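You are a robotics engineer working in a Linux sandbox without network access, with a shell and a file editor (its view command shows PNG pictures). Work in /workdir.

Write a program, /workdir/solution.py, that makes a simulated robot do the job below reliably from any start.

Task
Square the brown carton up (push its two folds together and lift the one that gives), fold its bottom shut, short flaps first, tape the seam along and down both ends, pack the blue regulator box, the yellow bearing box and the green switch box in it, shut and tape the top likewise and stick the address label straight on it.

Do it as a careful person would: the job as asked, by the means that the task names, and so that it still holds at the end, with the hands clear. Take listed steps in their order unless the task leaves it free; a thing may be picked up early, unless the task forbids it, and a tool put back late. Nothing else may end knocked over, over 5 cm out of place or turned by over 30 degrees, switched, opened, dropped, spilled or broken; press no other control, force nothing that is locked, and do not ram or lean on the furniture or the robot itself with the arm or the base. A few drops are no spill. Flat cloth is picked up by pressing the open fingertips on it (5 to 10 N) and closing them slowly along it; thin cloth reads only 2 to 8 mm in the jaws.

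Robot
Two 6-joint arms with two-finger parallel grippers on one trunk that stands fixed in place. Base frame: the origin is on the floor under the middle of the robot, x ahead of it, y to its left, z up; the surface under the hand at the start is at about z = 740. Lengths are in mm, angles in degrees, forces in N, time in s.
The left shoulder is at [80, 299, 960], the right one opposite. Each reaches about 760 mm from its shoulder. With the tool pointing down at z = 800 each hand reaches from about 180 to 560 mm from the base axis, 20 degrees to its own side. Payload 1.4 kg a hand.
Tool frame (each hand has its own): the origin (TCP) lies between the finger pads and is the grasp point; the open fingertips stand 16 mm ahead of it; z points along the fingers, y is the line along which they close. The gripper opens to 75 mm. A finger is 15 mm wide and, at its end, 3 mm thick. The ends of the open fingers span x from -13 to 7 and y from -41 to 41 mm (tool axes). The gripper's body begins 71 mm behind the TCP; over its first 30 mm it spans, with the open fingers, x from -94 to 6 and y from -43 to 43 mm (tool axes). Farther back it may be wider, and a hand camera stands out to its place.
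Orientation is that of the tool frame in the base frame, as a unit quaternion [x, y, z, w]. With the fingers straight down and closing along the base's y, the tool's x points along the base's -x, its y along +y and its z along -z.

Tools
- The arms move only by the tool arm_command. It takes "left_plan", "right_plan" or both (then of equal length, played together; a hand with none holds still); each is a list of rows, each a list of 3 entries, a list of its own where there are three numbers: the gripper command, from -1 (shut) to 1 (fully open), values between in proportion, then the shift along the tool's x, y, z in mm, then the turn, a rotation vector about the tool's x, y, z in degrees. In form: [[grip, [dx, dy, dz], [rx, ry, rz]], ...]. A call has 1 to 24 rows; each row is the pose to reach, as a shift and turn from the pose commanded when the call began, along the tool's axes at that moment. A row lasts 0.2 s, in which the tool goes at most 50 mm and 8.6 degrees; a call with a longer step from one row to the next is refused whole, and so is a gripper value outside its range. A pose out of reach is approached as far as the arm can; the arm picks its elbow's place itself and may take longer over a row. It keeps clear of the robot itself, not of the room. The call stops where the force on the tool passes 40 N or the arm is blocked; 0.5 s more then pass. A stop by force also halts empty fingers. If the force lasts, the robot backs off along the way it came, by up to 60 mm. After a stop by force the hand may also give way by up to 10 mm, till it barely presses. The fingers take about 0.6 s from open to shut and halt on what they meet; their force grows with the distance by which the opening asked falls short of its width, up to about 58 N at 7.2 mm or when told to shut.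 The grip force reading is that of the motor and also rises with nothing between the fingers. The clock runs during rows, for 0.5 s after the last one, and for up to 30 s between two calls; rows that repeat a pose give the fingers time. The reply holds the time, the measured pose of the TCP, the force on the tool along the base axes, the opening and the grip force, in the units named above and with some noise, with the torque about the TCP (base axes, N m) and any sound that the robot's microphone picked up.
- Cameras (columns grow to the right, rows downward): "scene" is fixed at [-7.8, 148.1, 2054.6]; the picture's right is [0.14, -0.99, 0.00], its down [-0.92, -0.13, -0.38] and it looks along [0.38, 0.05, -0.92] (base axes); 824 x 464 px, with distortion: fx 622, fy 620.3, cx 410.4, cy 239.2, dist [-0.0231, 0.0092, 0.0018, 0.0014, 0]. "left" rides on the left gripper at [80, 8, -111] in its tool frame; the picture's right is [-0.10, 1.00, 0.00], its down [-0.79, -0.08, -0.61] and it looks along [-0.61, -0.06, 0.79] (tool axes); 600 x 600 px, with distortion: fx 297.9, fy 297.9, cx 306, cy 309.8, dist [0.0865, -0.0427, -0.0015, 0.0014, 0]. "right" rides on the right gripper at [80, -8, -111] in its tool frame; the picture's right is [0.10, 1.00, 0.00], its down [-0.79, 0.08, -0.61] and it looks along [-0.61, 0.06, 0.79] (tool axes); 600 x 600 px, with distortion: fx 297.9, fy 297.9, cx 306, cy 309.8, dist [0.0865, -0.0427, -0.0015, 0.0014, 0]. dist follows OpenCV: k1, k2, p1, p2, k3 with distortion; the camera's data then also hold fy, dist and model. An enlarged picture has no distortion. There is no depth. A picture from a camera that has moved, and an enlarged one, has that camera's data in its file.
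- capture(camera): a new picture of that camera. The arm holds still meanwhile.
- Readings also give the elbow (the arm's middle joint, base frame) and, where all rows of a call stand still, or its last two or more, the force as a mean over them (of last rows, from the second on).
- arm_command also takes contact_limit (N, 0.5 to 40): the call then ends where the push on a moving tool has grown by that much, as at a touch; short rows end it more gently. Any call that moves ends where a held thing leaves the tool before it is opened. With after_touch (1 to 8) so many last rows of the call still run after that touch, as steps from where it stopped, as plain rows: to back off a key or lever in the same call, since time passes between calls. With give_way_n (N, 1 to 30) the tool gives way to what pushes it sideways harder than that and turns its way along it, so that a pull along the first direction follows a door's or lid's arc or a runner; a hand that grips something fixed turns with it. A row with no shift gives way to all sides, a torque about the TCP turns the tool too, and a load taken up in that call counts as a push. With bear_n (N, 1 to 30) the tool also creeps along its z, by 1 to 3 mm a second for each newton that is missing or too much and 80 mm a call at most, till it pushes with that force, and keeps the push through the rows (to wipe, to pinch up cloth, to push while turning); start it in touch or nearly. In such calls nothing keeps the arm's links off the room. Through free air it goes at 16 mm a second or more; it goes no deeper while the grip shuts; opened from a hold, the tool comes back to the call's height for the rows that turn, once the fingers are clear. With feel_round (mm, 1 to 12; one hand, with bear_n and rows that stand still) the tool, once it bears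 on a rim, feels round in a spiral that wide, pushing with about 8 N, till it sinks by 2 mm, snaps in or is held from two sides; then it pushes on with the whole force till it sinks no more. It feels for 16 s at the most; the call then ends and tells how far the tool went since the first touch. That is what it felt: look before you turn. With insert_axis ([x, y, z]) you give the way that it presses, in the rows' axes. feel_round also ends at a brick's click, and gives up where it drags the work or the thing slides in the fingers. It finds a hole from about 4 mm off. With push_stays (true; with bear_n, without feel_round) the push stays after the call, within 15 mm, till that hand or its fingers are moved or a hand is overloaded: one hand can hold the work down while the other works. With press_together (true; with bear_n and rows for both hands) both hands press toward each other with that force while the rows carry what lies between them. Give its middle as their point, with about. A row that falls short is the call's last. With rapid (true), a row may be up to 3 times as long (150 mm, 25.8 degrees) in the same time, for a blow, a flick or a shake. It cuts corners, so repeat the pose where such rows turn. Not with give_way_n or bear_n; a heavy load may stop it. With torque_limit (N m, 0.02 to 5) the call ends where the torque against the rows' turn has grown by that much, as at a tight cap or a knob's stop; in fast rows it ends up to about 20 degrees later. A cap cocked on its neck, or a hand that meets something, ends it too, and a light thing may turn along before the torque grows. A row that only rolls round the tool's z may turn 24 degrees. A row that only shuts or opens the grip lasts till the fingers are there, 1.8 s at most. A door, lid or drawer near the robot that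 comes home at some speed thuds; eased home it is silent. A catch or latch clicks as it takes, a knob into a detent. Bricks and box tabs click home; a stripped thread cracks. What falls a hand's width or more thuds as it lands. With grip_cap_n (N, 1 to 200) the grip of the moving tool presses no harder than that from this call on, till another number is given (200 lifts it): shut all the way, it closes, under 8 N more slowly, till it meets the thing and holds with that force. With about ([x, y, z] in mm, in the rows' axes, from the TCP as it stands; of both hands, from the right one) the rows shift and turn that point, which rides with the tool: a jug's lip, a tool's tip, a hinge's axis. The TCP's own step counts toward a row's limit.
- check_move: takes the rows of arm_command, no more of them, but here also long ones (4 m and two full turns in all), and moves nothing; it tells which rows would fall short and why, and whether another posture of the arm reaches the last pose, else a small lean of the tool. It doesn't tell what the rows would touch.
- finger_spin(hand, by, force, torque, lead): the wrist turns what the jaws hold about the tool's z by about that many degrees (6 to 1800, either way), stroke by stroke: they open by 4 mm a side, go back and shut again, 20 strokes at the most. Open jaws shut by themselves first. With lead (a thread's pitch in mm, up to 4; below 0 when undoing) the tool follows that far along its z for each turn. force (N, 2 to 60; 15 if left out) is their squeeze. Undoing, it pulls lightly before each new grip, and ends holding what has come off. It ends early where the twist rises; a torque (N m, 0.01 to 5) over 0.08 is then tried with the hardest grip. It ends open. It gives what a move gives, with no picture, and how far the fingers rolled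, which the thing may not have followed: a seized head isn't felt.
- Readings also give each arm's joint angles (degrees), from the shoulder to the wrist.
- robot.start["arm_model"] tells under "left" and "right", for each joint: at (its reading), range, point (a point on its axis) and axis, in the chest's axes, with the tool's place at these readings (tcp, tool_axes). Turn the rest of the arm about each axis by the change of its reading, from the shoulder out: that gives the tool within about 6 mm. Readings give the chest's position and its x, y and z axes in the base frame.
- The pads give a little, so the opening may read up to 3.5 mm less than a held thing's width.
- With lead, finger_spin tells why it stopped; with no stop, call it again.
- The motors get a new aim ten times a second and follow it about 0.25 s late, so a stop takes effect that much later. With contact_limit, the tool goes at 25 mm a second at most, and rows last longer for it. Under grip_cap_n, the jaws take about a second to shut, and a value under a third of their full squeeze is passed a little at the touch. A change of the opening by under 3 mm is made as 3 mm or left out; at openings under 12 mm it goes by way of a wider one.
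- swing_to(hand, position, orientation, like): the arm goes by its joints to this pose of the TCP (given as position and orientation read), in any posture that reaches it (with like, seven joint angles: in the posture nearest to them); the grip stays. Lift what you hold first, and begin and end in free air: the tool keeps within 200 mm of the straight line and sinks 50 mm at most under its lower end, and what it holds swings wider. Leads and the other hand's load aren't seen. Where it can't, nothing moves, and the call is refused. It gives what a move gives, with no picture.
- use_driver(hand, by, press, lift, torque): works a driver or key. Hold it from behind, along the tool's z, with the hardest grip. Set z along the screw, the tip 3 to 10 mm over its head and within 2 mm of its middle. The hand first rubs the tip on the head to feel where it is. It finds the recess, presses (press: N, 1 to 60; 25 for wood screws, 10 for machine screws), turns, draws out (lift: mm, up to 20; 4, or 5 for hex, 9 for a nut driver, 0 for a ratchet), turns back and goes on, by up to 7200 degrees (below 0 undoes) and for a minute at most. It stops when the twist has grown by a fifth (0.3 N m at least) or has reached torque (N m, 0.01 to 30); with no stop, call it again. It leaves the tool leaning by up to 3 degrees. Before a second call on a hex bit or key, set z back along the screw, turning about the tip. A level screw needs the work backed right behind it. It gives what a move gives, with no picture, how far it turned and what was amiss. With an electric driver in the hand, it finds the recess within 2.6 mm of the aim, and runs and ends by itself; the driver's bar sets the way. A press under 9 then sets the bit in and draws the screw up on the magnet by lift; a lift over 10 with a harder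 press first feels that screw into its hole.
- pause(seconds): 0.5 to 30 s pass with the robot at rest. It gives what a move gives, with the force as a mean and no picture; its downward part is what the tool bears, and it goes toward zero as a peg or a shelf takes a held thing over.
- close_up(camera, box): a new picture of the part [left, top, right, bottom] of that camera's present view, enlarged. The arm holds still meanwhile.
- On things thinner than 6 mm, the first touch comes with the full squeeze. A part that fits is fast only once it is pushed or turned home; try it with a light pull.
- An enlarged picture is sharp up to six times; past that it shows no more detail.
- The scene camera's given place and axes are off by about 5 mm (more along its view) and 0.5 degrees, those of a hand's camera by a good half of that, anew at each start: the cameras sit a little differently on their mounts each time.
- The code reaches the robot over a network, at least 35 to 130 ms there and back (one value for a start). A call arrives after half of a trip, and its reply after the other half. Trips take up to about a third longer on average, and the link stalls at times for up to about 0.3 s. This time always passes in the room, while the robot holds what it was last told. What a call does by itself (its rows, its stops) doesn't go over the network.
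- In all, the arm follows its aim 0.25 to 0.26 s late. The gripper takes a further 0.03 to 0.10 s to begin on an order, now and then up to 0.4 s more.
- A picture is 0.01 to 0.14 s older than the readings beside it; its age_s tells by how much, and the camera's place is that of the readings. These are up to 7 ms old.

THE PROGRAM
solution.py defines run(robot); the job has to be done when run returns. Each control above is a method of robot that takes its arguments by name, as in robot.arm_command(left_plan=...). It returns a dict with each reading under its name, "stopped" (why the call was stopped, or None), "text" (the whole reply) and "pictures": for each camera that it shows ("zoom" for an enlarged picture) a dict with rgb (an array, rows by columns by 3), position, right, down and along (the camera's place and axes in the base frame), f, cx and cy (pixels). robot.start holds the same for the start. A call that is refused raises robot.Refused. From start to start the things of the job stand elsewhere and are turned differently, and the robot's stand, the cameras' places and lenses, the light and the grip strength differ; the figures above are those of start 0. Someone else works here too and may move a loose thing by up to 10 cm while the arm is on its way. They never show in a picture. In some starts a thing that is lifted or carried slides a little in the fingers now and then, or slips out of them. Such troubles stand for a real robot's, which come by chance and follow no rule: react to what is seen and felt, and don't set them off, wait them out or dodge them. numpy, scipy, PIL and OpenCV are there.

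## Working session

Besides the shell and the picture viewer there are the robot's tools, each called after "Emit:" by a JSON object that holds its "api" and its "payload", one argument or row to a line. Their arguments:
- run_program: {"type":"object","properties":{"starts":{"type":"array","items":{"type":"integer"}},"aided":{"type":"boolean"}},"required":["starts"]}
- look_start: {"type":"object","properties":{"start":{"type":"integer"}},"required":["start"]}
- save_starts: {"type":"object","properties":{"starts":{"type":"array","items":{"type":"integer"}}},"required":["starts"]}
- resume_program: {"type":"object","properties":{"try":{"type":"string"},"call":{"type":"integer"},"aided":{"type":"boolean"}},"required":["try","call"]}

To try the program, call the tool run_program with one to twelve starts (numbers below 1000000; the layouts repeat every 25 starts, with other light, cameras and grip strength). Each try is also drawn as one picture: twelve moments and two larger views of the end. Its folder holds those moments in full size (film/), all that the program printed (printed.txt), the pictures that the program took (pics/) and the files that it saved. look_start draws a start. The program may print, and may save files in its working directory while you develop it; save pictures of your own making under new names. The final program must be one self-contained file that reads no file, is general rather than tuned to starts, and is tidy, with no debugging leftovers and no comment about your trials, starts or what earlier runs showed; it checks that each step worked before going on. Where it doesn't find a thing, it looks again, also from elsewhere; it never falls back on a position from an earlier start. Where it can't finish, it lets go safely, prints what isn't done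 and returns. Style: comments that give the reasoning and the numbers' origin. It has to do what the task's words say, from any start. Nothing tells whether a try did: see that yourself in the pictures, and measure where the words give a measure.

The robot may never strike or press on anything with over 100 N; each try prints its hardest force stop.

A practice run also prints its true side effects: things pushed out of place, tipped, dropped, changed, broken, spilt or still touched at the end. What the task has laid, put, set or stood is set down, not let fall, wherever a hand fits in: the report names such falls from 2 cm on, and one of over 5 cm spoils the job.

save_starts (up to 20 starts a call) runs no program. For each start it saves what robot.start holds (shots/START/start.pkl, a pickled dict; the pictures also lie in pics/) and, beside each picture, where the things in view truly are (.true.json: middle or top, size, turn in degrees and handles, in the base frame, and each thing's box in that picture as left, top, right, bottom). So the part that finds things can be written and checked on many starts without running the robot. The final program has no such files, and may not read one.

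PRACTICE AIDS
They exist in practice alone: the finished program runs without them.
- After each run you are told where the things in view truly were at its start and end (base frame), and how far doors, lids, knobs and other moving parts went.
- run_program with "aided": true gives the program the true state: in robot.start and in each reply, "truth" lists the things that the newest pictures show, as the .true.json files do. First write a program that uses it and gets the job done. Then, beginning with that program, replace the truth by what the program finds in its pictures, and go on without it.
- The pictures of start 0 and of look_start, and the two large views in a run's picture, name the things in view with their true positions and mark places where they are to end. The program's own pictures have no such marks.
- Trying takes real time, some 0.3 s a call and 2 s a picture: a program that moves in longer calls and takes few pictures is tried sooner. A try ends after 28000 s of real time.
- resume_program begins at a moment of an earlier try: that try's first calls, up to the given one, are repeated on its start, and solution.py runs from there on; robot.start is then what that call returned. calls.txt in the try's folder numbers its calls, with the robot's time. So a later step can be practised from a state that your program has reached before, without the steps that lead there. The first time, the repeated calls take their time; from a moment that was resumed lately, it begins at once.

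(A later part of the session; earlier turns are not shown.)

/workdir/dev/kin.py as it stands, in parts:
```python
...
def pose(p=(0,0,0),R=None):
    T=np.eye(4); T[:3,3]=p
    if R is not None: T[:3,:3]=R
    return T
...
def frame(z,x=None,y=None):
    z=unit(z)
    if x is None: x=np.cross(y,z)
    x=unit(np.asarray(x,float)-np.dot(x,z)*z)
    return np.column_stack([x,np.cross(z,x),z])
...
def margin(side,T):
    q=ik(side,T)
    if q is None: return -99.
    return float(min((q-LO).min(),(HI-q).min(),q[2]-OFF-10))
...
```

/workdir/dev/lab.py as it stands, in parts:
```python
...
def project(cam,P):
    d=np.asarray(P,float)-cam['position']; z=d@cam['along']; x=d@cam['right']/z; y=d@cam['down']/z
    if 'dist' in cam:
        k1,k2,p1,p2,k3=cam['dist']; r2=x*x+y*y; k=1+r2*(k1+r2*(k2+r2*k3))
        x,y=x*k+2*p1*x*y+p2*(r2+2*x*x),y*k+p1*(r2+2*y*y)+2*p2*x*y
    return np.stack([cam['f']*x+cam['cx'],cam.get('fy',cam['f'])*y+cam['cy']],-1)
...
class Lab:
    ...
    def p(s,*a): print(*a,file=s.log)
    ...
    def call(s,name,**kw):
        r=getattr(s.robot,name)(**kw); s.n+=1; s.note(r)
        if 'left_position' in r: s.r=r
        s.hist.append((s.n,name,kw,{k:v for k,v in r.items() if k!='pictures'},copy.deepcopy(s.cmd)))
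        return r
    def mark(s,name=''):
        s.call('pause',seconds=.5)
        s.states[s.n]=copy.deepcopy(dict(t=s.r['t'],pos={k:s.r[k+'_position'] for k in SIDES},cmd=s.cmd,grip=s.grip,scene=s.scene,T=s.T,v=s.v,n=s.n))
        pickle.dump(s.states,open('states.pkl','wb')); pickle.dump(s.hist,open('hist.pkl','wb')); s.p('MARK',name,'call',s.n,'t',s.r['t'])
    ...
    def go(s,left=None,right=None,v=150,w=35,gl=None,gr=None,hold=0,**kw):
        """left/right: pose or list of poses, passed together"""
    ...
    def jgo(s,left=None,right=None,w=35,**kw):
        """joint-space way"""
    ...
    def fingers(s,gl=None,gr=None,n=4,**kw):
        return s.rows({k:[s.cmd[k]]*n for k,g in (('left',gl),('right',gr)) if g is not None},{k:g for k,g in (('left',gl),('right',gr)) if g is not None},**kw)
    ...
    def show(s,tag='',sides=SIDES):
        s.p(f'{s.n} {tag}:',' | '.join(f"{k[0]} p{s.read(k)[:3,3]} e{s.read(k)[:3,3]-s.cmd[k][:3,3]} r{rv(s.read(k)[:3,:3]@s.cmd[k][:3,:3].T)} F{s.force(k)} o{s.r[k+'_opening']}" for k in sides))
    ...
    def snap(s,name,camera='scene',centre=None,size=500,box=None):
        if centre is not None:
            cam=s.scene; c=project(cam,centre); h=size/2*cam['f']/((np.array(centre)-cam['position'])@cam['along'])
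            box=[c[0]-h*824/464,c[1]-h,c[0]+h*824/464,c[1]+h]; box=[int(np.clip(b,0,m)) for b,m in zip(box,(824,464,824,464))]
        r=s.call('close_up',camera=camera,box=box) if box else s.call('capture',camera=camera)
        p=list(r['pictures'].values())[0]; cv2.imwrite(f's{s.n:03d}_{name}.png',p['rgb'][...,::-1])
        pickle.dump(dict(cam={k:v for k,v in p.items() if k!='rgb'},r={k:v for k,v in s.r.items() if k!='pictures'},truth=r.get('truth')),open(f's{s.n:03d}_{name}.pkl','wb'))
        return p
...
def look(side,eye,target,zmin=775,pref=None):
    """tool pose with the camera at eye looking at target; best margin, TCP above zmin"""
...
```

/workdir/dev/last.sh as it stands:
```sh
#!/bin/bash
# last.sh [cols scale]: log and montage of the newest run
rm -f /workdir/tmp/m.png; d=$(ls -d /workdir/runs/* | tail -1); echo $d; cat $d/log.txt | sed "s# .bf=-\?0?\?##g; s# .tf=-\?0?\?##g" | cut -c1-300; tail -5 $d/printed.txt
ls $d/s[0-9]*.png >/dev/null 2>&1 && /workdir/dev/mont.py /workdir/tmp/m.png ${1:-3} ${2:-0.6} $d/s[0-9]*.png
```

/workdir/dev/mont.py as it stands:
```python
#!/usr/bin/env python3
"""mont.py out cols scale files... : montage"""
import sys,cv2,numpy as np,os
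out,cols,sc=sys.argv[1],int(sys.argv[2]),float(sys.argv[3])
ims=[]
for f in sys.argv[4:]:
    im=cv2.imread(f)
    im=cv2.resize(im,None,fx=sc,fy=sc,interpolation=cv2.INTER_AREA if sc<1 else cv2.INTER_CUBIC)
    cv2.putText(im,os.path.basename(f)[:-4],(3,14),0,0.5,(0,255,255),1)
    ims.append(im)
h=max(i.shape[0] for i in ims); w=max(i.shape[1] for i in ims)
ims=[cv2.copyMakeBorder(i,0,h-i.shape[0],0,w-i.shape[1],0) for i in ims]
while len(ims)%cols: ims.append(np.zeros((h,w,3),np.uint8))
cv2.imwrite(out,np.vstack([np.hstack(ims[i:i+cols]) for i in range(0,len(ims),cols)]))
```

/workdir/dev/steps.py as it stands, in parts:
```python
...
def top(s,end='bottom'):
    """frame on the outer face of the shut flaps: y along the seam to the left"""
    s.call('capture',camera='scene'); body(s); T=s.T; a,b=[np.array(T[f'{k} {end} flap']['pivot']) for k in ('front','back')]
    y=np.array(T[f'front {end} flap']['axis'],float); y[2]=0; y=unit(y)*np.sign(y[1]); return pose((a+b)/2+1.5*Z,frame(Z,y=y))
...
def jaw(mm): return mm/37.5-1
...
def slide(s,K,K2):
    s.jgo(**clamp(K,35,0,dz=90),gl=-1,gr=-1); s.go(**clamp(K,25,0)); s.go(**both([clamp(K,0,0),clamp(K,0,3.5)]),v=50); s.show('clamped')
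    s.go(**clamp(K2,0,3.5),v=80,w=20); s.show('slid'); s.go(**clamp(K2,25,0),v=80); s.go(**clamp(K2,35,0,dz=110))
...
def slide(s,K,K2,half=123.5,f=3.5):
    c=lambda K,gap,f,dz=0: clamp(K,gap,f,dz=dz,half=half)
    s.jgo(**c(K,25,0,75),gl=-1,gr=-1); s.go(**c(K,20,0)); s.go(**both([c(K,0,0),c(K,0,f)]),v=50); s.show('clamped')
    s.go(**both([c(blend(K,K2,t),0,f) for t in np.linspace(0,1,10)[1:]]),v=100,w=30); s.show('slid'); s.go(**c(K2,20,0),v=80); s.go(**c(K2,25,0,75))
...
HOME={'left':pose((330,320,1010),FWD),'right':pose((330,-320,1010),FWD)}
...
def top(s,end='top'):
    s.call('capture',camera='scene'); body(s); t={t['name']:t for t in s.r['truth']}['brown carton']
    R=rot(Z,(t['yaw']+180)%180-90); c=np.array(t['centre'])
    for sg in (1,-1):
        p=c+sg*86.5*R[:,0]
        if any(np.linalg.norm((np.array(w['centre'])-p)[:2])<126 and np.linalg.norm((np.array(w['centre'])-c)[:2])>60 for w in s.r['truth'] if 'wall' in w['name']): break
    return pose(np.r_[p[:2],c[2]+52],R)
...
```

Emit:
{"api": "resume_program", "payload": {
  "try": "062_start0",
  "call": 430,
  "aided": true
}}

```text
start 0: the program ran to its end; ended at 809 s after 75 calls; force stops 0; side effects: none; picture: runs/063_start0/film.png
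truly, at the start (base frame, mm): blue regulator box middle [582.0, 418.0, 760.0], turned 102.0 degrees; brown carton inside top [410.0, 175.0, 828.0], turned -90.0 degrees; yellow bearing box middle [358.0, 490.0, 755.0], turned -133.0 degrees; green switch box middle [677.0, 339.0, 757.0], turned 87.0 degrees; address label middle [690.0, -60.0, 815.0], turned -90.0 degrees; brown carton back bottom flap middle [361.0, 5.0, 752.0], turned to 0.0 degrees (shut 90.0, open 0.0); brown carton back wall middle [455.0, 5.0, 752.0], turned to 178.0 degrees (shut 90.0, open 0.0); brown carton left bottom flap middle [365.0, 210.0, 749.0], turned to 0.0 degrees (shut 90.0, open 0.0); brown carton front bottom flap middle [361.0, 175.0, 742.0], turned to 0.0 degrees (shut 90.0, open 0.0); brown carton left wall middle [455.0, 210.0, 749.0], turned to 2.0 degrees (shut 90.0, open 0.0); brown carton back top flap middle [549.0, 5.0, 752.0], turned to 0.0 degrees (shut 90.0, open 0.0); red tape gun middle [499.0, -246.0, 769.0], turned 10.0 degrees; brown carton left top flap middle [545.0, 210.0, 749.0], turned to 0.0 degrees (shut 90.0, open 0.0); brown carton front top flap middle [549.0, 175.0, 742.0], turned to 0.0 degrees (shut 90.0, open 0.0)
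truly, at the end (base frame, mm): brown carton middle [335.0, -73.0, 792.0], turned 104.0 degrees; address label middle [690.0, -60.0, 815.0], turned -90.0 degrees; red tape gun middle [429.0, -461.0, 769.0], turned -94.0 degrees; brown carton left wall middle [449.0, -171.0, 792.0], turned to 89.7 degrees (shut 90.0, open 0.0); brown carton left top flap middle [438.0, -129.0, 839.0], turned to 90.6 degrees (shut 90.0, open 0.0); orange work shirt middle [753.0, -508.0, 784.0], its own corners (two of the hem, then the upper outer ends) [[761.0, -602.0, 743.0], [734.0, -497.0, 742.0], [881.0, -588.0, 752.0], [693.0, -577.0, 741.0]], the middle of its top edge [784.0, -398.0, 744.0], 12% lying open; brown carton front top flap middle [377.0, -63.0, 843.0], turned to 90.2 degrees (shut 90.0, open 0.0); brown carton back top flap middle [462.0, -42.0, 843.0], turned to 90.3 degrees (shut 90.0, open 0.0); boxed table fan middle [505.0, 725.0, 820.0], turned -90.0 degrees; brown carton back wall middle [504.0, -31.0, 792.0], turned to 90.3 degrees (shut 90.0, open 0.0); brown carton right wall middle [391.0, 66.0, 792.0], turned to 89.7 degrees (shut 90.0, open 0.0); brown carton right top flap middle [401.0, 24.0, 839.0], turned to 90.8 degrees (shut 90.0, open 0.0)
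truly, parts that move: brown carton back bottom flap turns from 90 (shut) to 0 (open) degrees: 0 at the start, 0 to 90 on the way, 90 at the end; brown carton back wall turns from 90 (shut) to 0 (open) degrees: 178 at the start, 90.3 to 178 on the way, 90.3 at the end; brown carton left bottom flap turns from 90 (shut) to 0 (open) degrees: 0 at the start, 0 to 89.8 on the way, 89.7 at the end; brown carton front bottom flap turns from 90 (shut) to 0 (open) degrees: 0 at the start, 0 to 0 on the way, 0 at the end; brown carton left wall turns from 90 (shut) to 0 (open) degrees: 2 at the start, 2 to 89.7 on the way, 89.7 at the end; brown carton back top flap turns from 90 (shut) to 0 (open) degrees: 0 at the start, 0 to 90.3 on the way, 90.3 at the end; brown carton left top flap turns from 90 (shut) to 0 (open) degrees: 0 at the start, 0 to 148.8 on the way, 90.6 at the end; brown carton front top flap turns from 90 (shut) to 0 (open) degrees: 0 at the start, 0 to 90.3 on the way, 90.2 at the end
```

```bash
cd /workdir; dev/last.sh 4 0.5 | sed 's/ .bf=[0-9?-]*//g; s/ .w=[0-9]*//g' | cut -c1-190 | tail -80
```

```text
/workdir/runs/063_start0
resumed from /workdir/runs/062_start0/states.pkl 430
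     body  brown c[348.0, -43.0, 792.0]90/98.0 btf=1 ltf=89 rtf=91
434 on: r p[356.7 -40.6 940.5] e[19.8 22.  56. ] r[10.5 -8.3 -0.7] F[0.9 0.7 7.6] o0.0
     body  brown c[348.0, -43.0, 792.0]90/98.0 btf=1 ftf=2 ltf=89 rtf=91
436 40: r p[406.5 -33.2 922.3] e[27.2 23.8 62.8] r[  9.8 -10.2  -0.7] F[-3.2 -1.6  9.9] o0.0
     body  brown c[348.0, -43.0, 792.0]90/98.0 btf=1 ftf=36 ltf=89 rtf=91
438 90: r p[429.9 -35.2 846.7] e[37.3 26.6 55.4] r[  8.  -10.3  -0.9] F[-2.1 -1.9  8.3] o0.0
     body  brown c[331.0, -49.0, 792.0]90/96.0 btf=1 ftf=90 ltf=91 rtf=91
     body  brown c[331.0, -49.0, 792.0]90/96.0 btf=1 ftf=47 ltf=90 rtf=91
446 on: l p[506.1 -33.1 928.7] e[ 30.8 -19.3  66.6] r[ -7.9 -10.2   1.1] F[0.  0.4 7.7] o0.0
     body  brown c[331.0, -49.0, 792.0]90/96.0 btf=1 ftf=53 ltf=90 rtf=91
448 40: l p[463.1 -37.5 917.8] e[ 38.5 -23.6  62.4] r[ -8.9 -10.7   1.7] F[ 3.8 -1.2  7.2] o0.0
     body  brown c[331.0, -49.0, 792.0]90/96.0 btf=31 ftf=47 ltf=90 rtf=91
450 90: l p[433.7 -37.7 861.4] e[ 48.6 -31.   66.7] r[-10.2 -12.3   2.8] F[1.2 2.5 9.6] o0.0
     body  brown c[322.0, -51.0, 792.0]90/97.0 btf=78 ftf=64 ltf=89 rtf=91
MARK long call 456 t 721.8
     body  brown c[319.0, -50.0, 792.0]90/96.0 btf=39 ftf=47 ltf=89 rtf=91
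[[  1.   -0.1   0.  405. ]
 [  0.1   1.    0.  -41. ]
 [  0.    0.    1.  844. ]
 [  0.    0.    0.    1. ]]
461 clamped: l p[381.1  89.1 827.4] e[-5.2 15.6 -7.7] r[3.2 1.5 1.5] F[-2.1  5.   2.1] o0.0 | r p[ 408.8 -169.3  826.3] e[ 4.1 -9.4 -1.7] r[-2.  -0.6 -1.3] F[ 1.2 -2.   0.1] o0.0
462 slid: l p[379.5  75.1 827. ] e[ -8.2  18.3 -11.6] r[3.8 1.9 0.8] F[-6.8  6.   0.9] o0.0 | r p[ 446.8 -176.2  822. ] e[  3.3 -11.1  -2.7] r[-2.7 -0.7 -1.6] F[-4.  -1.7  0.6] o0.0
     body  brown c[335.0, -72.0, 792.0]90/104.0 btf=39 ftf=47 ltf=89 rtf=91
[[  1.   -0.2   0.  418.9]
 [  0.2   1.    0.  -51.1]
 [  0.    0.    1.  844. ]
 [  0.    0.    0.    1. ]]
469 on: l p[402.2  38.6 907.4] e[ 1.5 -0.1  6.2] r[-0.8 -0.6  0.5] F[-0.3  2.6  2.1] o74.7
     body  brown c[335.0, -72.0, 792.0]90/104.0 btf=44 ftf=48 ltf=89 rtf=91
[ 5.6 83.8 49.1]
474 shut: l p[395.2  41.7 855.2] e[ 47.4 -41.7  63.2] r[-11.6 -11.3  -0.1] F[-0.4  1.4 23.9] o55.2
     body  brown c[335.0, -72.0, 792.0]90/104.0 btf=90 ftf=90 ltf=90 rtf=91
[-0.9 90.5 -3.9]
479 grip: r p[ 413.5 -427.2  764.4] e[ 5.5 -0.9  5.9] r[ 0.1 -1.1 -0.1] F[-1.4  0.6  3.3] o22.0
     body  brown c[335.0, -72.0, 792.0]90/104.0 btf=90 ftf=90 ltf=90 rtf=91
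gun true-read [ -4.1  -0.9 -12.3]
MARK ready call 484 t 762.4
485 near: r p[ 477.9 -275.7  964.5] e[ -5.2  -1.2 -31.5] r[ 0.4  7.2 -0.3] F[1.1 0.1 0. ] o22.0
      roller [   6.8 -164.7  -57.2  -11.4   -4.5    0.1]
   !! 486 heard: rip
486 touch: r p[ 470.5 -250.8  960.6] e[  7.5 -35.7 -24.9] r[-7.2  2.4 -7.8] F[ 1.8 -4.7 -3.5] o22.0
      roller [   4.9 -136.8  -60.4  -12.    -4.3   -0.1]
   !! 487 heard: snap, rip, rip
487 up: r p[ 465.5 -231.9 1044.9] e[ -3.5  -0.6 -43. ] r[-0.2  7.8  0.1] F[-0.1  0.  -7.3] o22.0
      roller [   3.2 -105.    29.2  -16.3   -5.7   -3.6]
   !! 488 heard: rip, rip
489 over: r p[ 428.4  -99.2 1044.6] e[ 2.8 -0.9 15.6] r[ 2.9 -2.1 -0.7] F[-2.1 -4.1  0. ] o22.0
      roller [ -1.7 -34.8  11.    5.2  -3.2   0.6]
     body  brown c[335.0, -72.0, 792.0]90/104.0 btf=90 ftf=90 ltf=91 rtf=91
   !! 493 heard: rip, rip
493 end: r p[ 396.1   29.9 1043.9] e[ 2.2 -2.1 14.3] r[ 3.4 -1.7 -0.6] F[-2.3 -4.1  0.4] o22.0
      roller [-0.7 96.5 10.2  5.7 -3.6  0.4]
   !! 494 heard: rip
494 edge: r p[ 385.2   68.  1034.3] e[ -2.9  -2.  -19.4] r[-1.5  2.1  0.8] F[-1.1 -4.8 -4.6] o22.0
      roller [ -6.8 136.3   0.6   5.6  -2.2  -0.7]
   !! 495 heard: snap
495 cut: r p[ 386.8   71.7 1021.5] e[ -1.7  -1.7 -17. ] r[-2.9  2.6  0.6] F[-0.7 -0.9 -0.8] o22.0
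      roller [ -3.4 139.9 -12.2   5.5  -2.5  -0.3]
496 cut: r p[ 386.6   70.6 1019.8] e[0.6 1.3 5.1] r[1.9 0.2 0.3] F[-0.6  0.7  3.3] o22.0
      roller [ -3.3 139.1 -13.9   5.5  -2.6  -0.4]
497 cut: r p[ 385.8   71.3 1018.4] e[ 3.   7.6 27. ] r[ 6.1 -2.2  0.1] F[-0.8  0.   5.6] o22.0
      roller [ -3.9 138.3 -15.4   6.   -2.7  -0.5]
498 off: r p[ 427.4  -80.4 1106.7] e[ -0.5   0.1 -37.7] r[-4.7  5.3  0.3] F[ 0.6  2.2 -3.9] o22.0
      roller [ 6.2  0.5 75.2  0.1 -4.6 -0.1]
     body  brown c[335.0, -73.0, 792.0]90/104.0 btf=90 ftf=90 ltf=91 rtf=91
MARK stroke1 call 505 t 809.0
```

View /workdir/tmp/m.png

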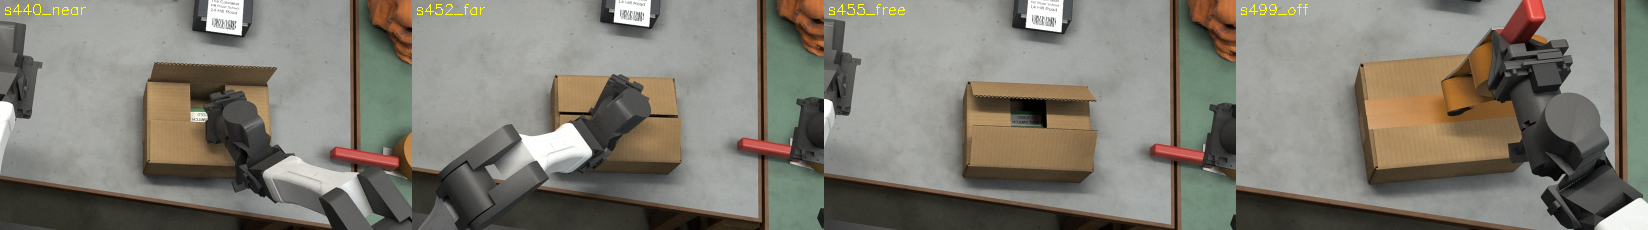

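```bash
cd /workdir
cat > solution.py <<'E'
import sys; sys.path.insert(0,'/workdir/dev')
from steps import *
def run(robot):
    s=Lab(robot); S=top(s)
    k='right'; s.jgo(right=look(k,at(S,(-30,-290,70)),at(S,(0,-123,-35))),gr=1); c=s.snap('end_'+k,k); p=project(c,at(S,(0,-123,-35)))
    s.snap('zoom_'+k,k,box=[int(p[0]-110),int(p[1]-110),int(p[0]+110),int(p[1]+110)]); s.snap('top',centre=S[:3,3],size=300)
E
grep -h "heard\|roller\|near\|touch\|up:\|over\|end:\|edge\|cut" runs/050_start0/log.txt | cut -c1-110
```

```text
174 near: r p[ 484.6 -260.4 1054.6] e[ -6.6   0.1 -31.4] r[0.8 6.9 0.1] F[-0.6 -0.7  0.7] o21.7
      roller [   4.3 -160.6  -52.9  -11.8   -5.1   -0.3]
175 touch: r p[ 480.  -238.1 1051.1] e[  6.6 -27.9 -26.9] r[-5.7  2.8 -6. ] F[ 5.  -5.5 -3.5] o21.7
      roller [   6.7 -139.2  -56.9  -11.4   -5.1   -0.1]
   !! 176 heard: rip, rip
176 up: r p[ 469.9 -214.7 1131.1] e[ -1.6  -0.  -43.8] r[-0.6  7.5  0.3] F[ 1.2  0.4 -6.7] o21.7
      roller [ -1.9 -98.   29.7 -16.9  -5.6  -4.6]
   !! 177 heard: rip, rip
178 over: r p[ 427.1  -88.1 1130.8] e[-2.3 -2.3 16.8] r[ 2.7 -2.8 -0.3] F[-1.9 -3.4 -0.6] o21.7
      roller [ -3.6 -35.3  11.6   5.6  -3.9   0.2]
   !! 182 heard: rip, rip
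182 end: r p[ 388.4   41.8 1130.4] e[-2.1 -1.2 15.9] r[ 3.3 -1.9 -0.3] F[-1.1 -5.  -1. ] o21.7
      roller [-3.1 99.1 11.1  5.9 -3.8  0.1]
   !! 184 heard: rip
184 edge: r p[ 374.6   77.4 1110.6] e[ -7.2  -0.8 -29.3] r[-4.1  2.4  1.2] F[-0.4 -2.  -6.7] o21.7
      roller [-14.8 130.3  -8.7   7.9  -1.2  -1.2]
   !! 185 heard: snap
185 cut: r p[ 375.9   78.9 1106.9] e[ -5.8  -2.  -18.4] r[-3.9  2.   0.8] F[ 0.1 -0.3 -1.6] o21.7
      roller [ -7.6 136.  -12.4   6.5  -2.8  -0.7]
186 cut: r p[ 375.    79.3 1103. ] e[-5.4  0.2  3. ] r[ 0.9 -0.   0.7] F[0.1 1.2 1.6] o21.7
      roller [ -9.  136.8 -16.3   6.5  -2.6  -0.8]
187 cut: r p[ 375.    79.4 1101.7] e[-3.3  3.7 26.5] r[ 5.6 -2.1  0.4] F[0.4 2.  4.1] o21.7
      roller [ -9.5 137.  -17.6   6.4  -2.5  -0.8]
      roller [ 3.3  3.6 77.8 -0.  -4.9 -0.4]
224 near: r p[ 572.  -179.4 1055.1] e[ -6.   -0.5 -25.2] r[-0.4  5.5 -0. ] F[ 4.  -1.4 -2.1] o21.7
      roller [   3.2 -164.5  -52.9  -10.3   -4.9   -0.6]
225 touch: r p[ 557.5 -163.1 1044.6] e[ 19.3 -26.  -17. ] r[-4.5 -2.8 -5.9] F[ 3.7 -4.5 -5.4] o21.7
      roller [   2.6 -139.7  -62.3  -11.2   -4.3   -0.1]
   !! 226 heard: rip
226 up: r p[ 539.9 -145.1 1118.8] e[  0.9  -4.  -38.9] r[-1.2  6.  -0.8] F[-1.  -0.6 -8.4] o21.7
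      roller [ -7.4 -97.3  19.5 -17.2  -3.1  -3.8]
   !! 227 heard: snap, rip, rip
227 over: r p[ 447.3  -47.5 1130.7] e[ 2.   0.5 14.9] r[ 1.8 -1.7 -0.4] F[3.3 0.8 2.2] o21.7
      roller [  0.5 -33.1  12.8   5.4  -3.6   0.4]
   !! 231 heard: rip, rip, rip
231 end: r p[ 348.8   48.  1131.8] e[-2.8 -1.2 18.9] r[ 3.1 -2.1 -0. ] F[-1.6 -2.8 -0.7] o21.7
      roller [ -3.  101.4  13.8   5.9  -4.2  -0.1]
   !! 233 heard: snap
233 edge: r p[ 321.    72.8 1110.5] e[ -8.6  -4.8 -32.7] r[-5.   3.   0.7] F[-1.3 -3.8 -4.2] o21.7
      roller [-18.8 135.7  -7.1   6.7  -0.4  -0.7]
234 cut: r p[ 321.    76.4 1105.1] e[ -7.8  -3.8 -25.3] r[-4.4  2.9  0.7] F[0.3 0.7 0.6] o21.7
      roller [ -8.9 141.7 -12.8   5.7  -2.6  -0.6]
235 cut: r p[ 320.5   76.7 1103. ] e[-6.5 -0.4  3.3] r[0.7 0.4 0.8] F[-0.6 -2.   1.6] o21.7
      roller [ -9.5 142.2 -14.8   5.7  -2.5  -0.9]
236 cut: r p[ 319.3   77.3 1101.5] e[-4.7  5.6 31.7] r[ 5.9 -2.2  0.7] F[-0.3 -0.9  6.7] o21.7
      roller [-10.2 143.5 -16.3   5.7  -2.4  -0.9]
      roller [ 2.   0.8 77.   0.8 -4.9 -0.3]
```

Emit:
{"api": "resume_program", "payload": {
  "try": "063_start0",
  "call": 505,
  "aided": true
}}

```text
start 0: the program ran to its end; ended at 811 s after 5 calls; force stops 0; side effects: none; picture: runs/064_start0/film.png
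truly, at the start (base frame, mm): blue regulator box middle [582.0, 418.0, 760.0], turned 102.0 degrees; brown carton inside top [410.0, 175.0, 828.0], turned -90.0 degrees; yellow bearing box middle [358.0, 490.0, 755.0], turned -133.0 degrees; green switch box middle [677.0, 339.0, 757.0], turned 87.0 degrees; address label middle [690.0, -60.0, 815.0], turned -90.0 degrees; brown carton back bottom flap middle [361.0, 5.0, 752.0], turned to 0.0 degrees (shut 90.0, open 0.0); brown carton back wall middle [455.0, 5.0, 752.0], turned to 178.0 degrees (shut 90.0, open 0.0); brown carton left bottom flap middle [365.0, 210.0, 749.0], turned to 0.0 degrees (shut 90.0, open 0.0); brown carton front bottom flap middle [361.0, 175.0, 742.0], turned to 0.0 degrees (shut 90.0, open 0.0); brown carton left wall middle [455.0, 210.0, 749.0], turned to 2.0 degrees (shut 90.0, open 0.0); brown carton back top flap middle [549.0, 5.0, 752.0], turned to 0.0 degrees (shut 90.0, open 0.0); red tape gun middle [499.0, -246.0, 769.0], turned 10.0 degrees; brown carton left top flap middle [545.0, 210.0, 749.0], turned to 0.0 degrees (shut 90.0, open 0.0); brown carton front top flap middle [549.0, 175.0, 742.0], turned to 0.0 degrees (shut 90.0, open 0.0)
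truly, at the end (base frame, mm): brown carton middle [335.0, -73.0, 792.0], turned 104.0 degrees; blue regulator box middle [384.0, -62.0, 765.0], turned 103.0 degrees; address label middle [690.0, -60.0, 815.0], turned -90.0 degrees; brown carton left wall middle [449.0, -171.0, 792.0], turned to 89.7 degrees (shut 90.0, open 0.0); brown carton left top flap middle [438.0, -129.0, 839.0], turned to 90.6 degrees (shut 90.0, open 0.0); brown carton left bottom flap middle [438.0, -129.0, 745.0], turned to 89.7 degrees (shut 90.0, open 0.0); brown carton front top flap middle [377.0, -63.0, 843.0], turned to 90.2 degrees (shut 90.0, open 0.0); brown carton back top flap middle [462.0, -42.0, 843.0], turned to 90.3 degrees (shut 90.0, open 0.0); brown carton back wall middle [504.0, -31.0, 792.0], turned to 90.3 degrees (shut 90.0, open 0.0); red tape gun middle [429.0, -461.0, 769.0], turned -94.0 degrees; brown carton right top flap middle [401.0, 24.0, 839.0], turned to 90.8 degrees (shut 90.0, open 0.0); brown carton right bottom flap middle [401.0, 24.0, 745.0], turned to 89.7 degrees (shut 90.0, open 0.0); brown carton right wall middle [391.0, 66.0, 792.0], turned to 89.7 degrees (shut 90.0, open 0.0); label feeder middle [716.0, -60.0, 777.0], turned -90.0 degrees; boxed table fan middle [505.0, 725.0, 820.0], turned -90.0 degrees; orange work shirt middle [753.0, -508.0, 784.0], its own corners (two of the hem, then the upper outer ends) [[761.0, -602.0, 743.0], [734.0, -497.0, 742.0], [881.0, -588.0, 752.0], [693.0, -577.0, 741.0]], the middle of its top edge [784.0, -398.0, 744.0], 12% lying open
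truly, parts that move: brown carton back bottom flap turns from 90 (shut) to 0 (open) degrees: 0 at the start, 0 to 90 on the way, 90 at the end; brown carton back wall turns from 90 (shut) to 0 (open) degrees: 178 at the start, 90.3 to 178 on the way, 90.3 at the end; brown carton left bottom flap turns from 90 (shut) to 0 (open) degrees: 0 at the start, 0 to 89.8 on the way, 89.7 at the end; brown carton front bottom flap turns from 90 (shut) to 0 (open) degrees: 0 at the start, 0 to 0 on the way, 0 at the end; brown carton left wall turns from 90 (shut) to 0 (open) degrees: 2 at the start, 2 to 89.7 on the way, 89.7 at the end; brown carton back top flap turns from 90 (shut) to 0 (open) degrees: 0 at the start, 0 to 90.3 on the way, 90.3 at the end; brown carton left top flap turns from 90 (shut) to 0 (open) degrees: 0 at the start, 0 to 90.9 on the way, 90.6 at the end; brown carton front top flap turns from 90 (shut) to 0 (open) degrees: 0 at the start, 0 to 90.3 on the way, 90.2 at the end
```

```bash
cd /workdir; dev/mont.py tmp/m.png 3 0.7 runs/064_start0/s*.png runs/050_start0/s25[69]*.png
```

```text
(no output)
```

View /workdir/tmp/m.png

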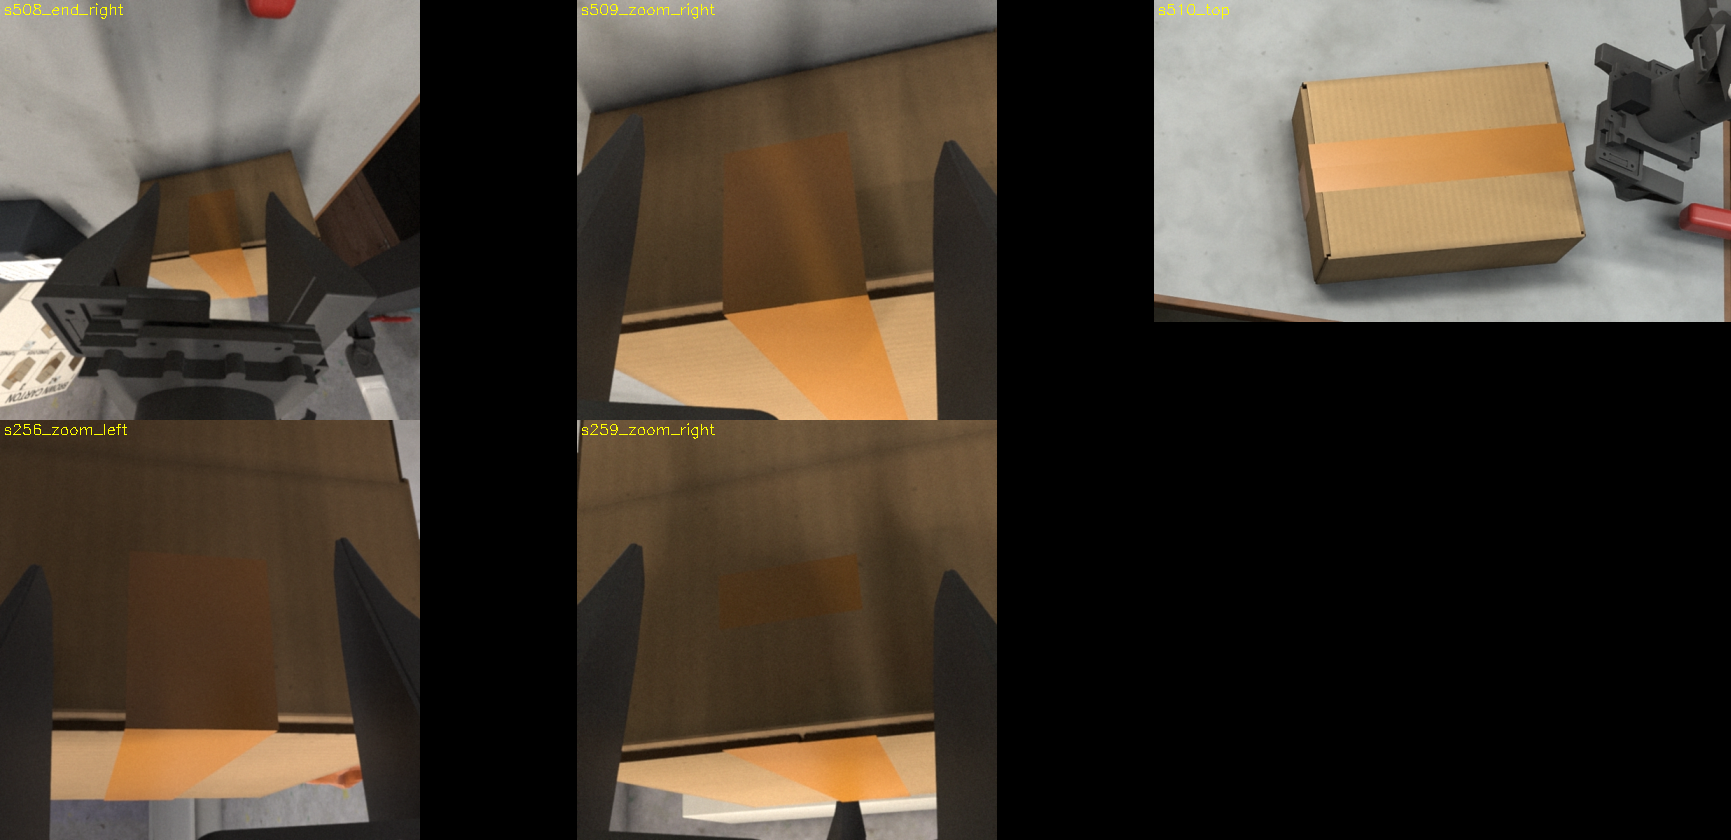

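```bash
cd /workdir
cat >> dev/steps.py <<'E'
def label_hand(L,s_,pitch,dz=0,side=1):
    """L: label frame, x to its far end"""
    R=rot(Y,pitch)@frame(X,side*Y); return L@pose((s_,0,dz),R)
def lab_info(s,tag):
    s.show(tag,['right']); s.call('capture',camera='scene'); s.p('     ',[{k:v for k,v in t.items() if k not in('name','box')} for t in s.r['truth'] if t['name']=='address label'])
E
cat > solution.py <<'E'
import sys; sys.path.insert(0,'/workdir/dev')
from steps import *
def run(robot):
    s=Lab(robot); S=top(s); D=pose((-35,0,-30))
    s.jgo(**HOME); slide(s,S@D,pose((405,195,S[2,3]),rot(Z,0))@D,f=5); s.jgo(**HOME); S=top(s); s.p(S); s.v['S']=S; s.mark('aside')
    t=s.T['address label']; L=pose(t['centre'],rot(Z,t['yaw']+90))
    for side in (1,-1): s.p(side,ik('right',label_hand(L,-57,10,0,side)))
    side=max((1,-1),key=lambda k:margin('right',label_hand(L,-57,10,0,k))); h=lambda *a:label_hand(L,*a,side=side); s.v['side']=side
    s.jgo(left=look('left',(600,130,900),(640,-60,815)))
    s.jgo(right=h(-120,10,60),gr=jaw(30)); s.go(right=h(-100,10,3)); s.snap('before','right'); s.snap('before','left')
    s.go(right=h(-57,10,3),v=50); s.snap('at','right'); c=s.snap('at','left'); p=project(c,(640,-60,815)); box=[int(p[0]-110),int(p[1]-110),int(p[0]+110),int(p[1]+110)]; s.snap('at','left',box=box)
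    s.mark('at')
    s.fingers(gr=-1); lab_info(s,'shut'); s.snap('shut','left',box=box)
    s.go(right=h(-90,10,8),v=40); lab_info(s,'33'); s.snap('33','left')
    s.go(right=h(-130,10,15),v=40); lab_info(s,'73'); s.snap('73','left')
    s.go(right=h(-170,10,25),v=40); lab_info(s,'113'); s.snap('113','left'); s.snap('113','right')
    s.mark('peeled')
E
```

```text
(no output)
```

Emit:
{"api": "resume_program", "payload": {
  "try": "063_start0",
  "call": 505,
  "aided": true
}}

```text
start 0: the program ran to its end; ended at 852 s after 35 calls; force stops 0; side effects: none; picture: runs/065_start0/film.png
truly, at the start (base frame, mm): blue regulator box middle [582.0, 418.0, 760.0], turned 102.0 degrees; brown carton inside top [410.0, 175.0, 828.0], turned -90.0 degrees; yellow bearing box middle [358.0, 490.0, 755.0], turned -133.0 degrees; green switch box middle [677.0, 339.0, 757.0], turned 87.0 degrees; address label middle [690.0, -60.0, 815.0], turned -90.0 degrees; brown carton back bottom flap middle [361.0, 5.0, 752.0], turned to 0.0 degrees (shut 90.0, open 0.0); brown carton back wall middle [455.0, 5.0, 752.0], turned to 178.0 degrees (shut 90.0, open 0.0); brown carton left bottom flap middle [365.0, 210.0, 749.0], turned to 0.0 degrees (shut 90.0, open 0.0); brown carton front bottom flap middle [361.0, 175.0, 742.0], turned to 0.0 degrees (shut 90.0, open 0.0); brown carton left wall middle [455.0, 210.0, 749.0], turned to 2.0 degrees (shut 90.0, open 0.0); brown carton back top flap middle [549.0, 5.0, 752.0], turned to 0.0 degrees (shut 90.0, open 0.0); red tape gun middle [499.0, -246.0, 769.0], turned 10.0 degrees; brown carton left top flap middle [545.0, 210.0, 749.0], turned to 0.0 degrees (shut 90.0, open 0.0); brown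 carton front top flap middle [549.0, 175.0, 742.0], turned to 0.0 degrees (shut 90.0, open 0.0)
truly, at the end (base frame, mm): brown carton middle [320.0, 186.0, 792.0], turned 91.0 degrees; address label middle [690.0, -60.0, 815.0], turned -90.0 degrees; label feeder middle [716.0, -60.0, 777.0], turned -90.0 degrees; brown carton left wall middle [409.0, 66.0, 792.0], turned to 89.7 degrees (shut 90.0, open 0.0); brown carton left top flap middle [409.0, 109.0, 839.0], turned to 90.0 degrees (shut 90.0, open 0.0); brown carton back wall middle [494.0, 189.0, 792.0], turned to 90.3 degrees (shut 90.0, open 0.0); brown carton left bottom flap middle [409.0, 109.0, 745.0], turned to 89.7 degrees (shut 90.0, open 0.0); brown carton back top flap middle [451.0, 189.0, 843.0], turned to 90.3 degrees (shut 90.0, open 0.0); brown carton back bottom flap middle [451.0, 189.0, 742.0], turned to 90.0 degrees (shut 90.0, open 0.0); brown carton front top flap middle [364.0, 187.0, 843.0], turned to 90.2 degrees (shut 90.0, open 0.0); leaflet middle [834.0, 250.0, 873.0], turned -90.0 degrees; brown carton right top flap middle [406.0, 266.0, 839.0], turned to 90.7 degrees (shut 90.0, open 0.0); brown carton right wall middle [405.0, 309.0, 792.0], turned to 89.7 degrees (shut 90.0, open 0.0); red tape gun middle [429.0, -461.0, 769.0], turned -94.0 degrees
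truly, parts that move: brown carton back bottom flap turns from 90 (shut) to 0 (open) degrees: 0 at the start, 0 to 90 on the way, 90 at the end; brown carton back wall turns from 90 (shut) to 0 (open) degrees: 178 at the start, 90.3 to 178 on the way, 90.3 at the end; brown carton left bottom flap turns from 90 (shut) to 0 (open) degrees: 0 at the start, 0 to 89.7 on the way, 89.7 at the end; brown carton front bottom flap turns from 90 (shut) to 0 (open) degrees: 0 at the start, 0 to 0 on the way, 0 at the end; brown carton left wall turns from 90 (shut) to 0 (open) degrees: 2 at the start, 2 to 89.7 on the way, 89.7 at the end; brown carton back top flap turns from 90 (shut) to 0 (open) degrees: 0 at the start, 0 to 90.3 on the way, 90.3 at the end; brown carton left top flap turns from 90 (shut) to 0 (open) degrees: 0 at the start, 0 to 90.6 on the way, 90 at the end; brown carton front top flap turns from 90 (shut) to 0 (open) degrees: 0 at the start, 0 to 90.2 on the way, 90.2 at the end
```

```bash
cd /workdir; dev/last.sh 5 0.6 | sed 's/ .bf=[0-9?-]*//g; s/ .w=[0-9]*//g' | cut -c1-250 | tail -80
```

```text
/workdir/runs/065_start0
resumed from /workdir/runs/063_start0/states.pkl 505
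     body  brown c[335.0, -73.0, 792.0]90/104.0 btf=90 ftf=90 ltf=91 rtf=91
510 clamped: l p[344.6  64.2 828.1] e[-12.1  24.  -17. ] r[5.4 3.3 1.4] F[-3.6  6.7 -1.2] o0.0 | r p[ 405.1 -188.2  823.3] e[ 10.9 -15.6  -3.2] r[-3.4 -1.9 -2.4] F[ 4.8 -3.8 -1.5] o0.0
511 slid: l p[357.9 315.4 826.9] e[7.1 9.7 0. ] r[ 2.7 -1.4  1.1] F[-2.2 -1.   0.7] o0.0 | r p[359.1  66.9 828.9] e[ -2.2 -25.  -16.3] r[-5.2  1.3 -1.3] F[-4.2 -8.1  0.8] o0.0
     body  brown c[320.0, 186.0, 792.0]90/91.0 btf=90 ftf=90 ltf=90 rtf=91
[[  1.   -0.    0.  406.5]
 [  0.    1.    0.  187.5]
 [  0.    0.    1.  844. ]
 [  0.    0.    0.    1. ]]
MARK aside call 516 t 830.0
1 [ 25.5  63.6 100.5 -63.1 115.1  94.7]
-1 [ 34.8  69.   85.5 -52.4 124.2 -83.1]
MARK at call 526 t 843.1
527 shut: r p[639.4 -84.1 832.9] e[  6.4 -24.1  14.9] r[ 1.7 -2.2 -4.7] F[-5.6 -7.3  5.1] o0.0
      [{'centre': [690.0, -60.0, 815.0], 'size': [76.0, 114.0, 0.0], 'yaw': -90.0, 'tilt': 0, 'foot_top_z': [814.0, 816.0]}]
530 33: r p[615.7 -95.7 831.1] e[ 15.7 -35.7   8.1] r[ 0.3 -1.8 -5.8] F[11.5 -3.4 -2.6] o0.0
      [{'centre': [690.0, -60.0, 815.0], 'size': [76.0, 114.0, 0.0], 'yaw': -90.0, 'tilt': 0, 'foot_top_z': [814.0, 816.0]}]
533 73: r p[560.5 -62.6 821.7] e[ 0.5 -2.6 -8.3] r[-1.1  1.   0. ] F[ 2.4  0.6 -0.7] o0.0
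      [{'centre': [690.0, -60.0, 815.0], 'size': [76.0, 114.0, 0.0], 'yaw': -90.0, 'tilt': 0, 'foot_top_z': [814.0, 816.0]}]
536 113: r p[520.9 -61.  832.4] e[ 0.9 -1.  -7.6] r[-1.   0.8  0.1] F[ 4.1  2.1 -5.2] o0.0
      [{'centre': [690.0, -60.0, 815.0], 'size': [76.0, 114.0, 0.0], 'yaw': -90.0, 'tilt': 0, 'foot_top_z': [814.0, 816.0]}]
MARK peeled call 540 t 851.7
```

View /workdir/tmp/m.png

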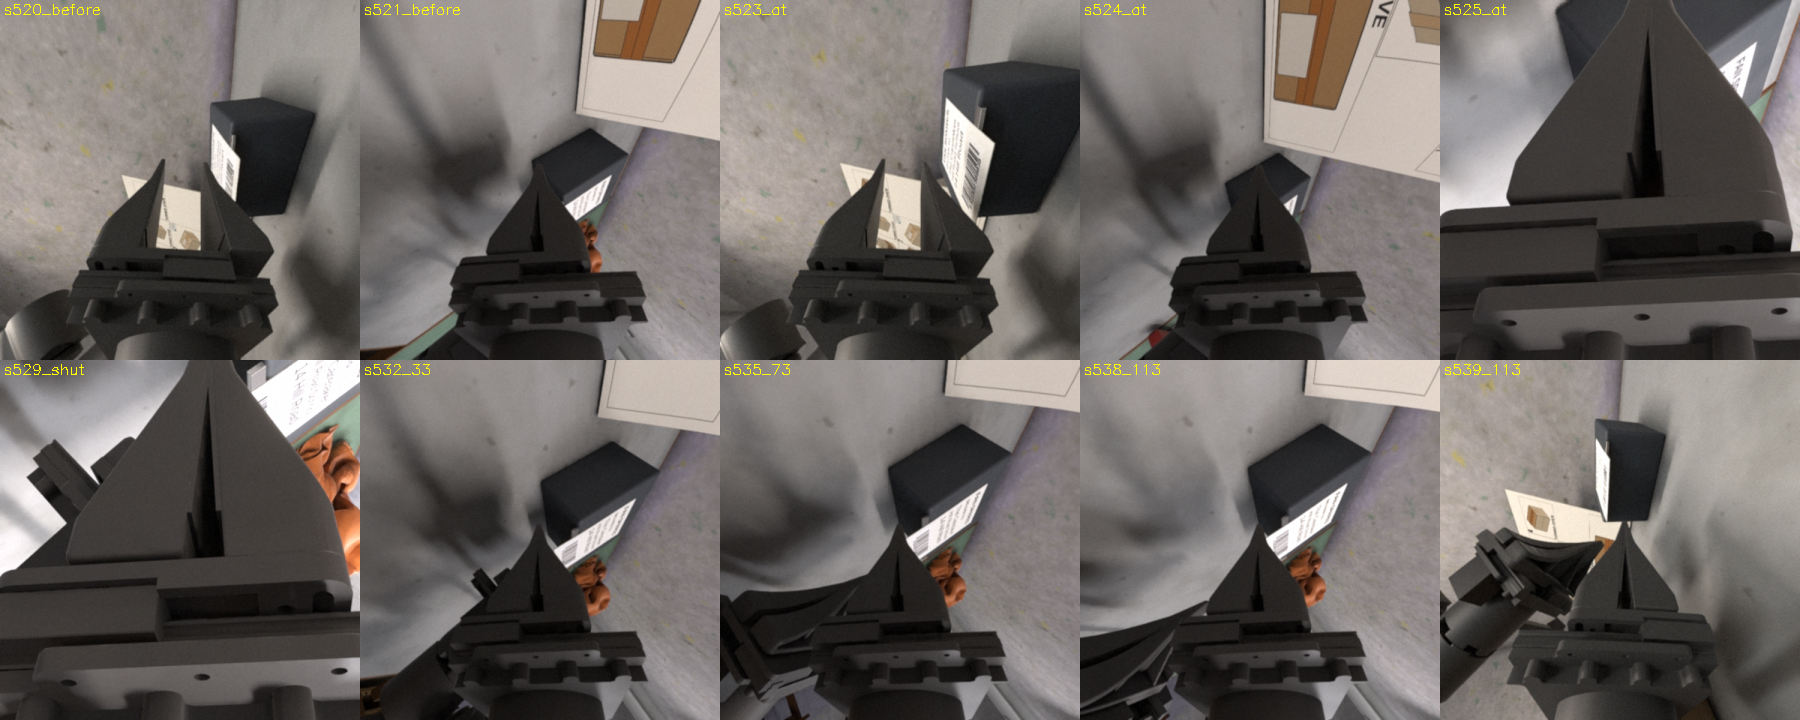

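```bash
cd /workdir; cat > solution.py <<'E'
import sys; sys.path.insert(0,'/workdir/dev')
from steps import *
def run(robot):
    s=Lab(robot); S=top(s)
    t=s.T['address label']; L=pose(t['centre'],rot(Z,t['yaw']+90))
    h=lambda *a:label_hand(L,*a,side=1); c=(610,-60,815)
    s.jgo(right=h(-120,10,60),gr=jaw(30)); s.go(right=h(-100,10,5)); s.snap('before','right')
    s.go(right=h(-57,10,5),v=50); s.snap('at','right'); s.show('at',['right'])
    s.fingers(gr=-1); lab_info(s,'shut'); s.snap('shut','right'); s.snap('shut',centre=c,size=220)
    s.go(right=h(-90,10,8),v=40); lab_info(s,'33'); s.snap('33','right')
    s.go(right=h(-130,10,15),v=40); lab_info(s,'73'); s.snap('73','right')
    s.go(right=h(-170,10,25),v=40); lab_info(s,'113'); s.snap('113','right'); s.snap('113',centre=c,size=220)
    s.go(right=h(-190,10,90),v=40); lab_info(s,'up'); s.snap('up','right')
    s.mark('peeled')
E
```

```text
(no output)
```

Emit:
{"api": "resume_program", "payload": {
  "try": "065_start0",
  "call": 516,
  "aided": true
}}

```text
start 0: the program ran to its end; ended at 851 s after 25 calls; force stops 0; side effects: address label is still touched; picture: runs/066_start0/film.png
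truly, at the start (base frame, mm): blue regulator box middle [582.0, 418.0, 760.0], turned 102.0 degrees; brown carton inside top [410.0, 175.0, 828.0], turned -90.0 degrees; yellow bearing box middle [358.0, 490.0, 755.0], turned -133.0 degrees; green switch box middle [677.0, 339.0, 757.0], turned 87.0 degrees; address label middle [690.0, -60.0, 815.0], turned -90.0 degrees; brown carton back bottom flap middle [361.0, 5.0, 752.0], turned to 0.0 degrees (shut 90.0, open 0.0); brown carton back wall middle [455.0, 5.0, 752.0], turned to 178.0 degrees (shut 90.0, open 0.0); brown carton left bottom flap middle [365.0, 210.0, 749.0], turned to 0.0 degrees (shut 90.0, open 0.0); brown carton front bottom flap middle [361.0, 175.0, 742.0], turned to 0.0 degrees (shut 90.0, open 0.0); brown carton left wall middle [455.0, 210.0, 749.0], turned to 2.0 degrees (shut 90.0, open 0.0); brown carton back top flap middle [549.0, 5.0, 752.0], turned to 0.0 degrees (shut 90.0, open 0.0); red tape gun middle [499.0, -246.0, 769.0], turned 10.0 degrees; brown carton left top flap middle [545.0, 210.0, 749.0], turned to 0.0 degrees (shut 90.0, open 0.0); brown carton front top flap middle [549.0, 175.0, 742.0], turned to 0.0 degrees (shut 90.0, open 0.0)
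truly, at the end (base frame, mm): brown carton middle [320.0, 186.0, 792.0], turned 91.0 degrees; brown carton inside top [407.0, 187.0, 748.0], turned 91.0 degrees; address label middle [557.0, -63.0, 871.0], turned -91.0 degrees; brown carton left wall middle [409.0, 66.0, 792.0], turned to 89.7 degrees (shut 90.0, open 0.0); brown carton right top flap middle [406.0, 266.0, 839.0], turned to 90.7 degrees (shut 90.0, open 0.0); brown carton left top flap middle [409.0, 109.0, 839.0], turned to 90.0 degrees (shut 90.0, open 0.0); brown carton front top flap middle [364.0, 187.0, 843.0], turned to 90.2 degrees (shut 90.0, open 0.0); brown carton right wall middle [405.0, 309.0, 792.0], turned to 89.7 degrees (shut 90.0, open 0.0); label feeder middle [716.0, -60.0, 777.0], turned -90.0 degrees; brown carton back top flap middle [451.0, 189.0, 843.0], turned to 90.3 degrees (shut 90.0, open 0.0); brown carton back wall middle [494.0, 189.0, 792.0], turned to 90.3 degrees (shut 90.0, open 0.0); red tape gun middle [429.0, -461.0, 769.0], turned -94.0 degrees
truly, parts that move: brown carton back bottom flap turns from 90 (shut) to 0 (open) degrees: 0 at the start, 0 to 0 on the way, 0 at the end; brown carton back wall turns from 90 (shut) to 0 (open) degrees: 178 at the start, 90.3 to 178 on the way, 90.3 at the end; brown carton left bottom flap turns from 90 (shut) to 0 (open) degrees: 0 at the start, 0 to 0 on the way, 0 at the end; brown carton front bottom flap turns from 90 (shut) to 0 (open) degrees: 0 at the start, 0 to 0 on the way, 0 at the end; brown carton left wall turns from 90 (shut) to 0 (open) degrees: 2 at the start, 2 to 89.7 on the way, 89.7 at the end; brown carton back top flap turns from 90 (shut) to 0 (open) degrees: 0 at the start, 0 to 90.3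 on the way, 90.3 at the end; brown carton left top flap turns from 90 (shut) to 0 (open) degrees: 0 at the start, 0 to 90.6 on the way, 90 at the end; brown carton front top flap turns from 90 (shut) to 0 (open) degrees: 0 at the start, 0 to 90.2 on the way, 90.2 at the end
```

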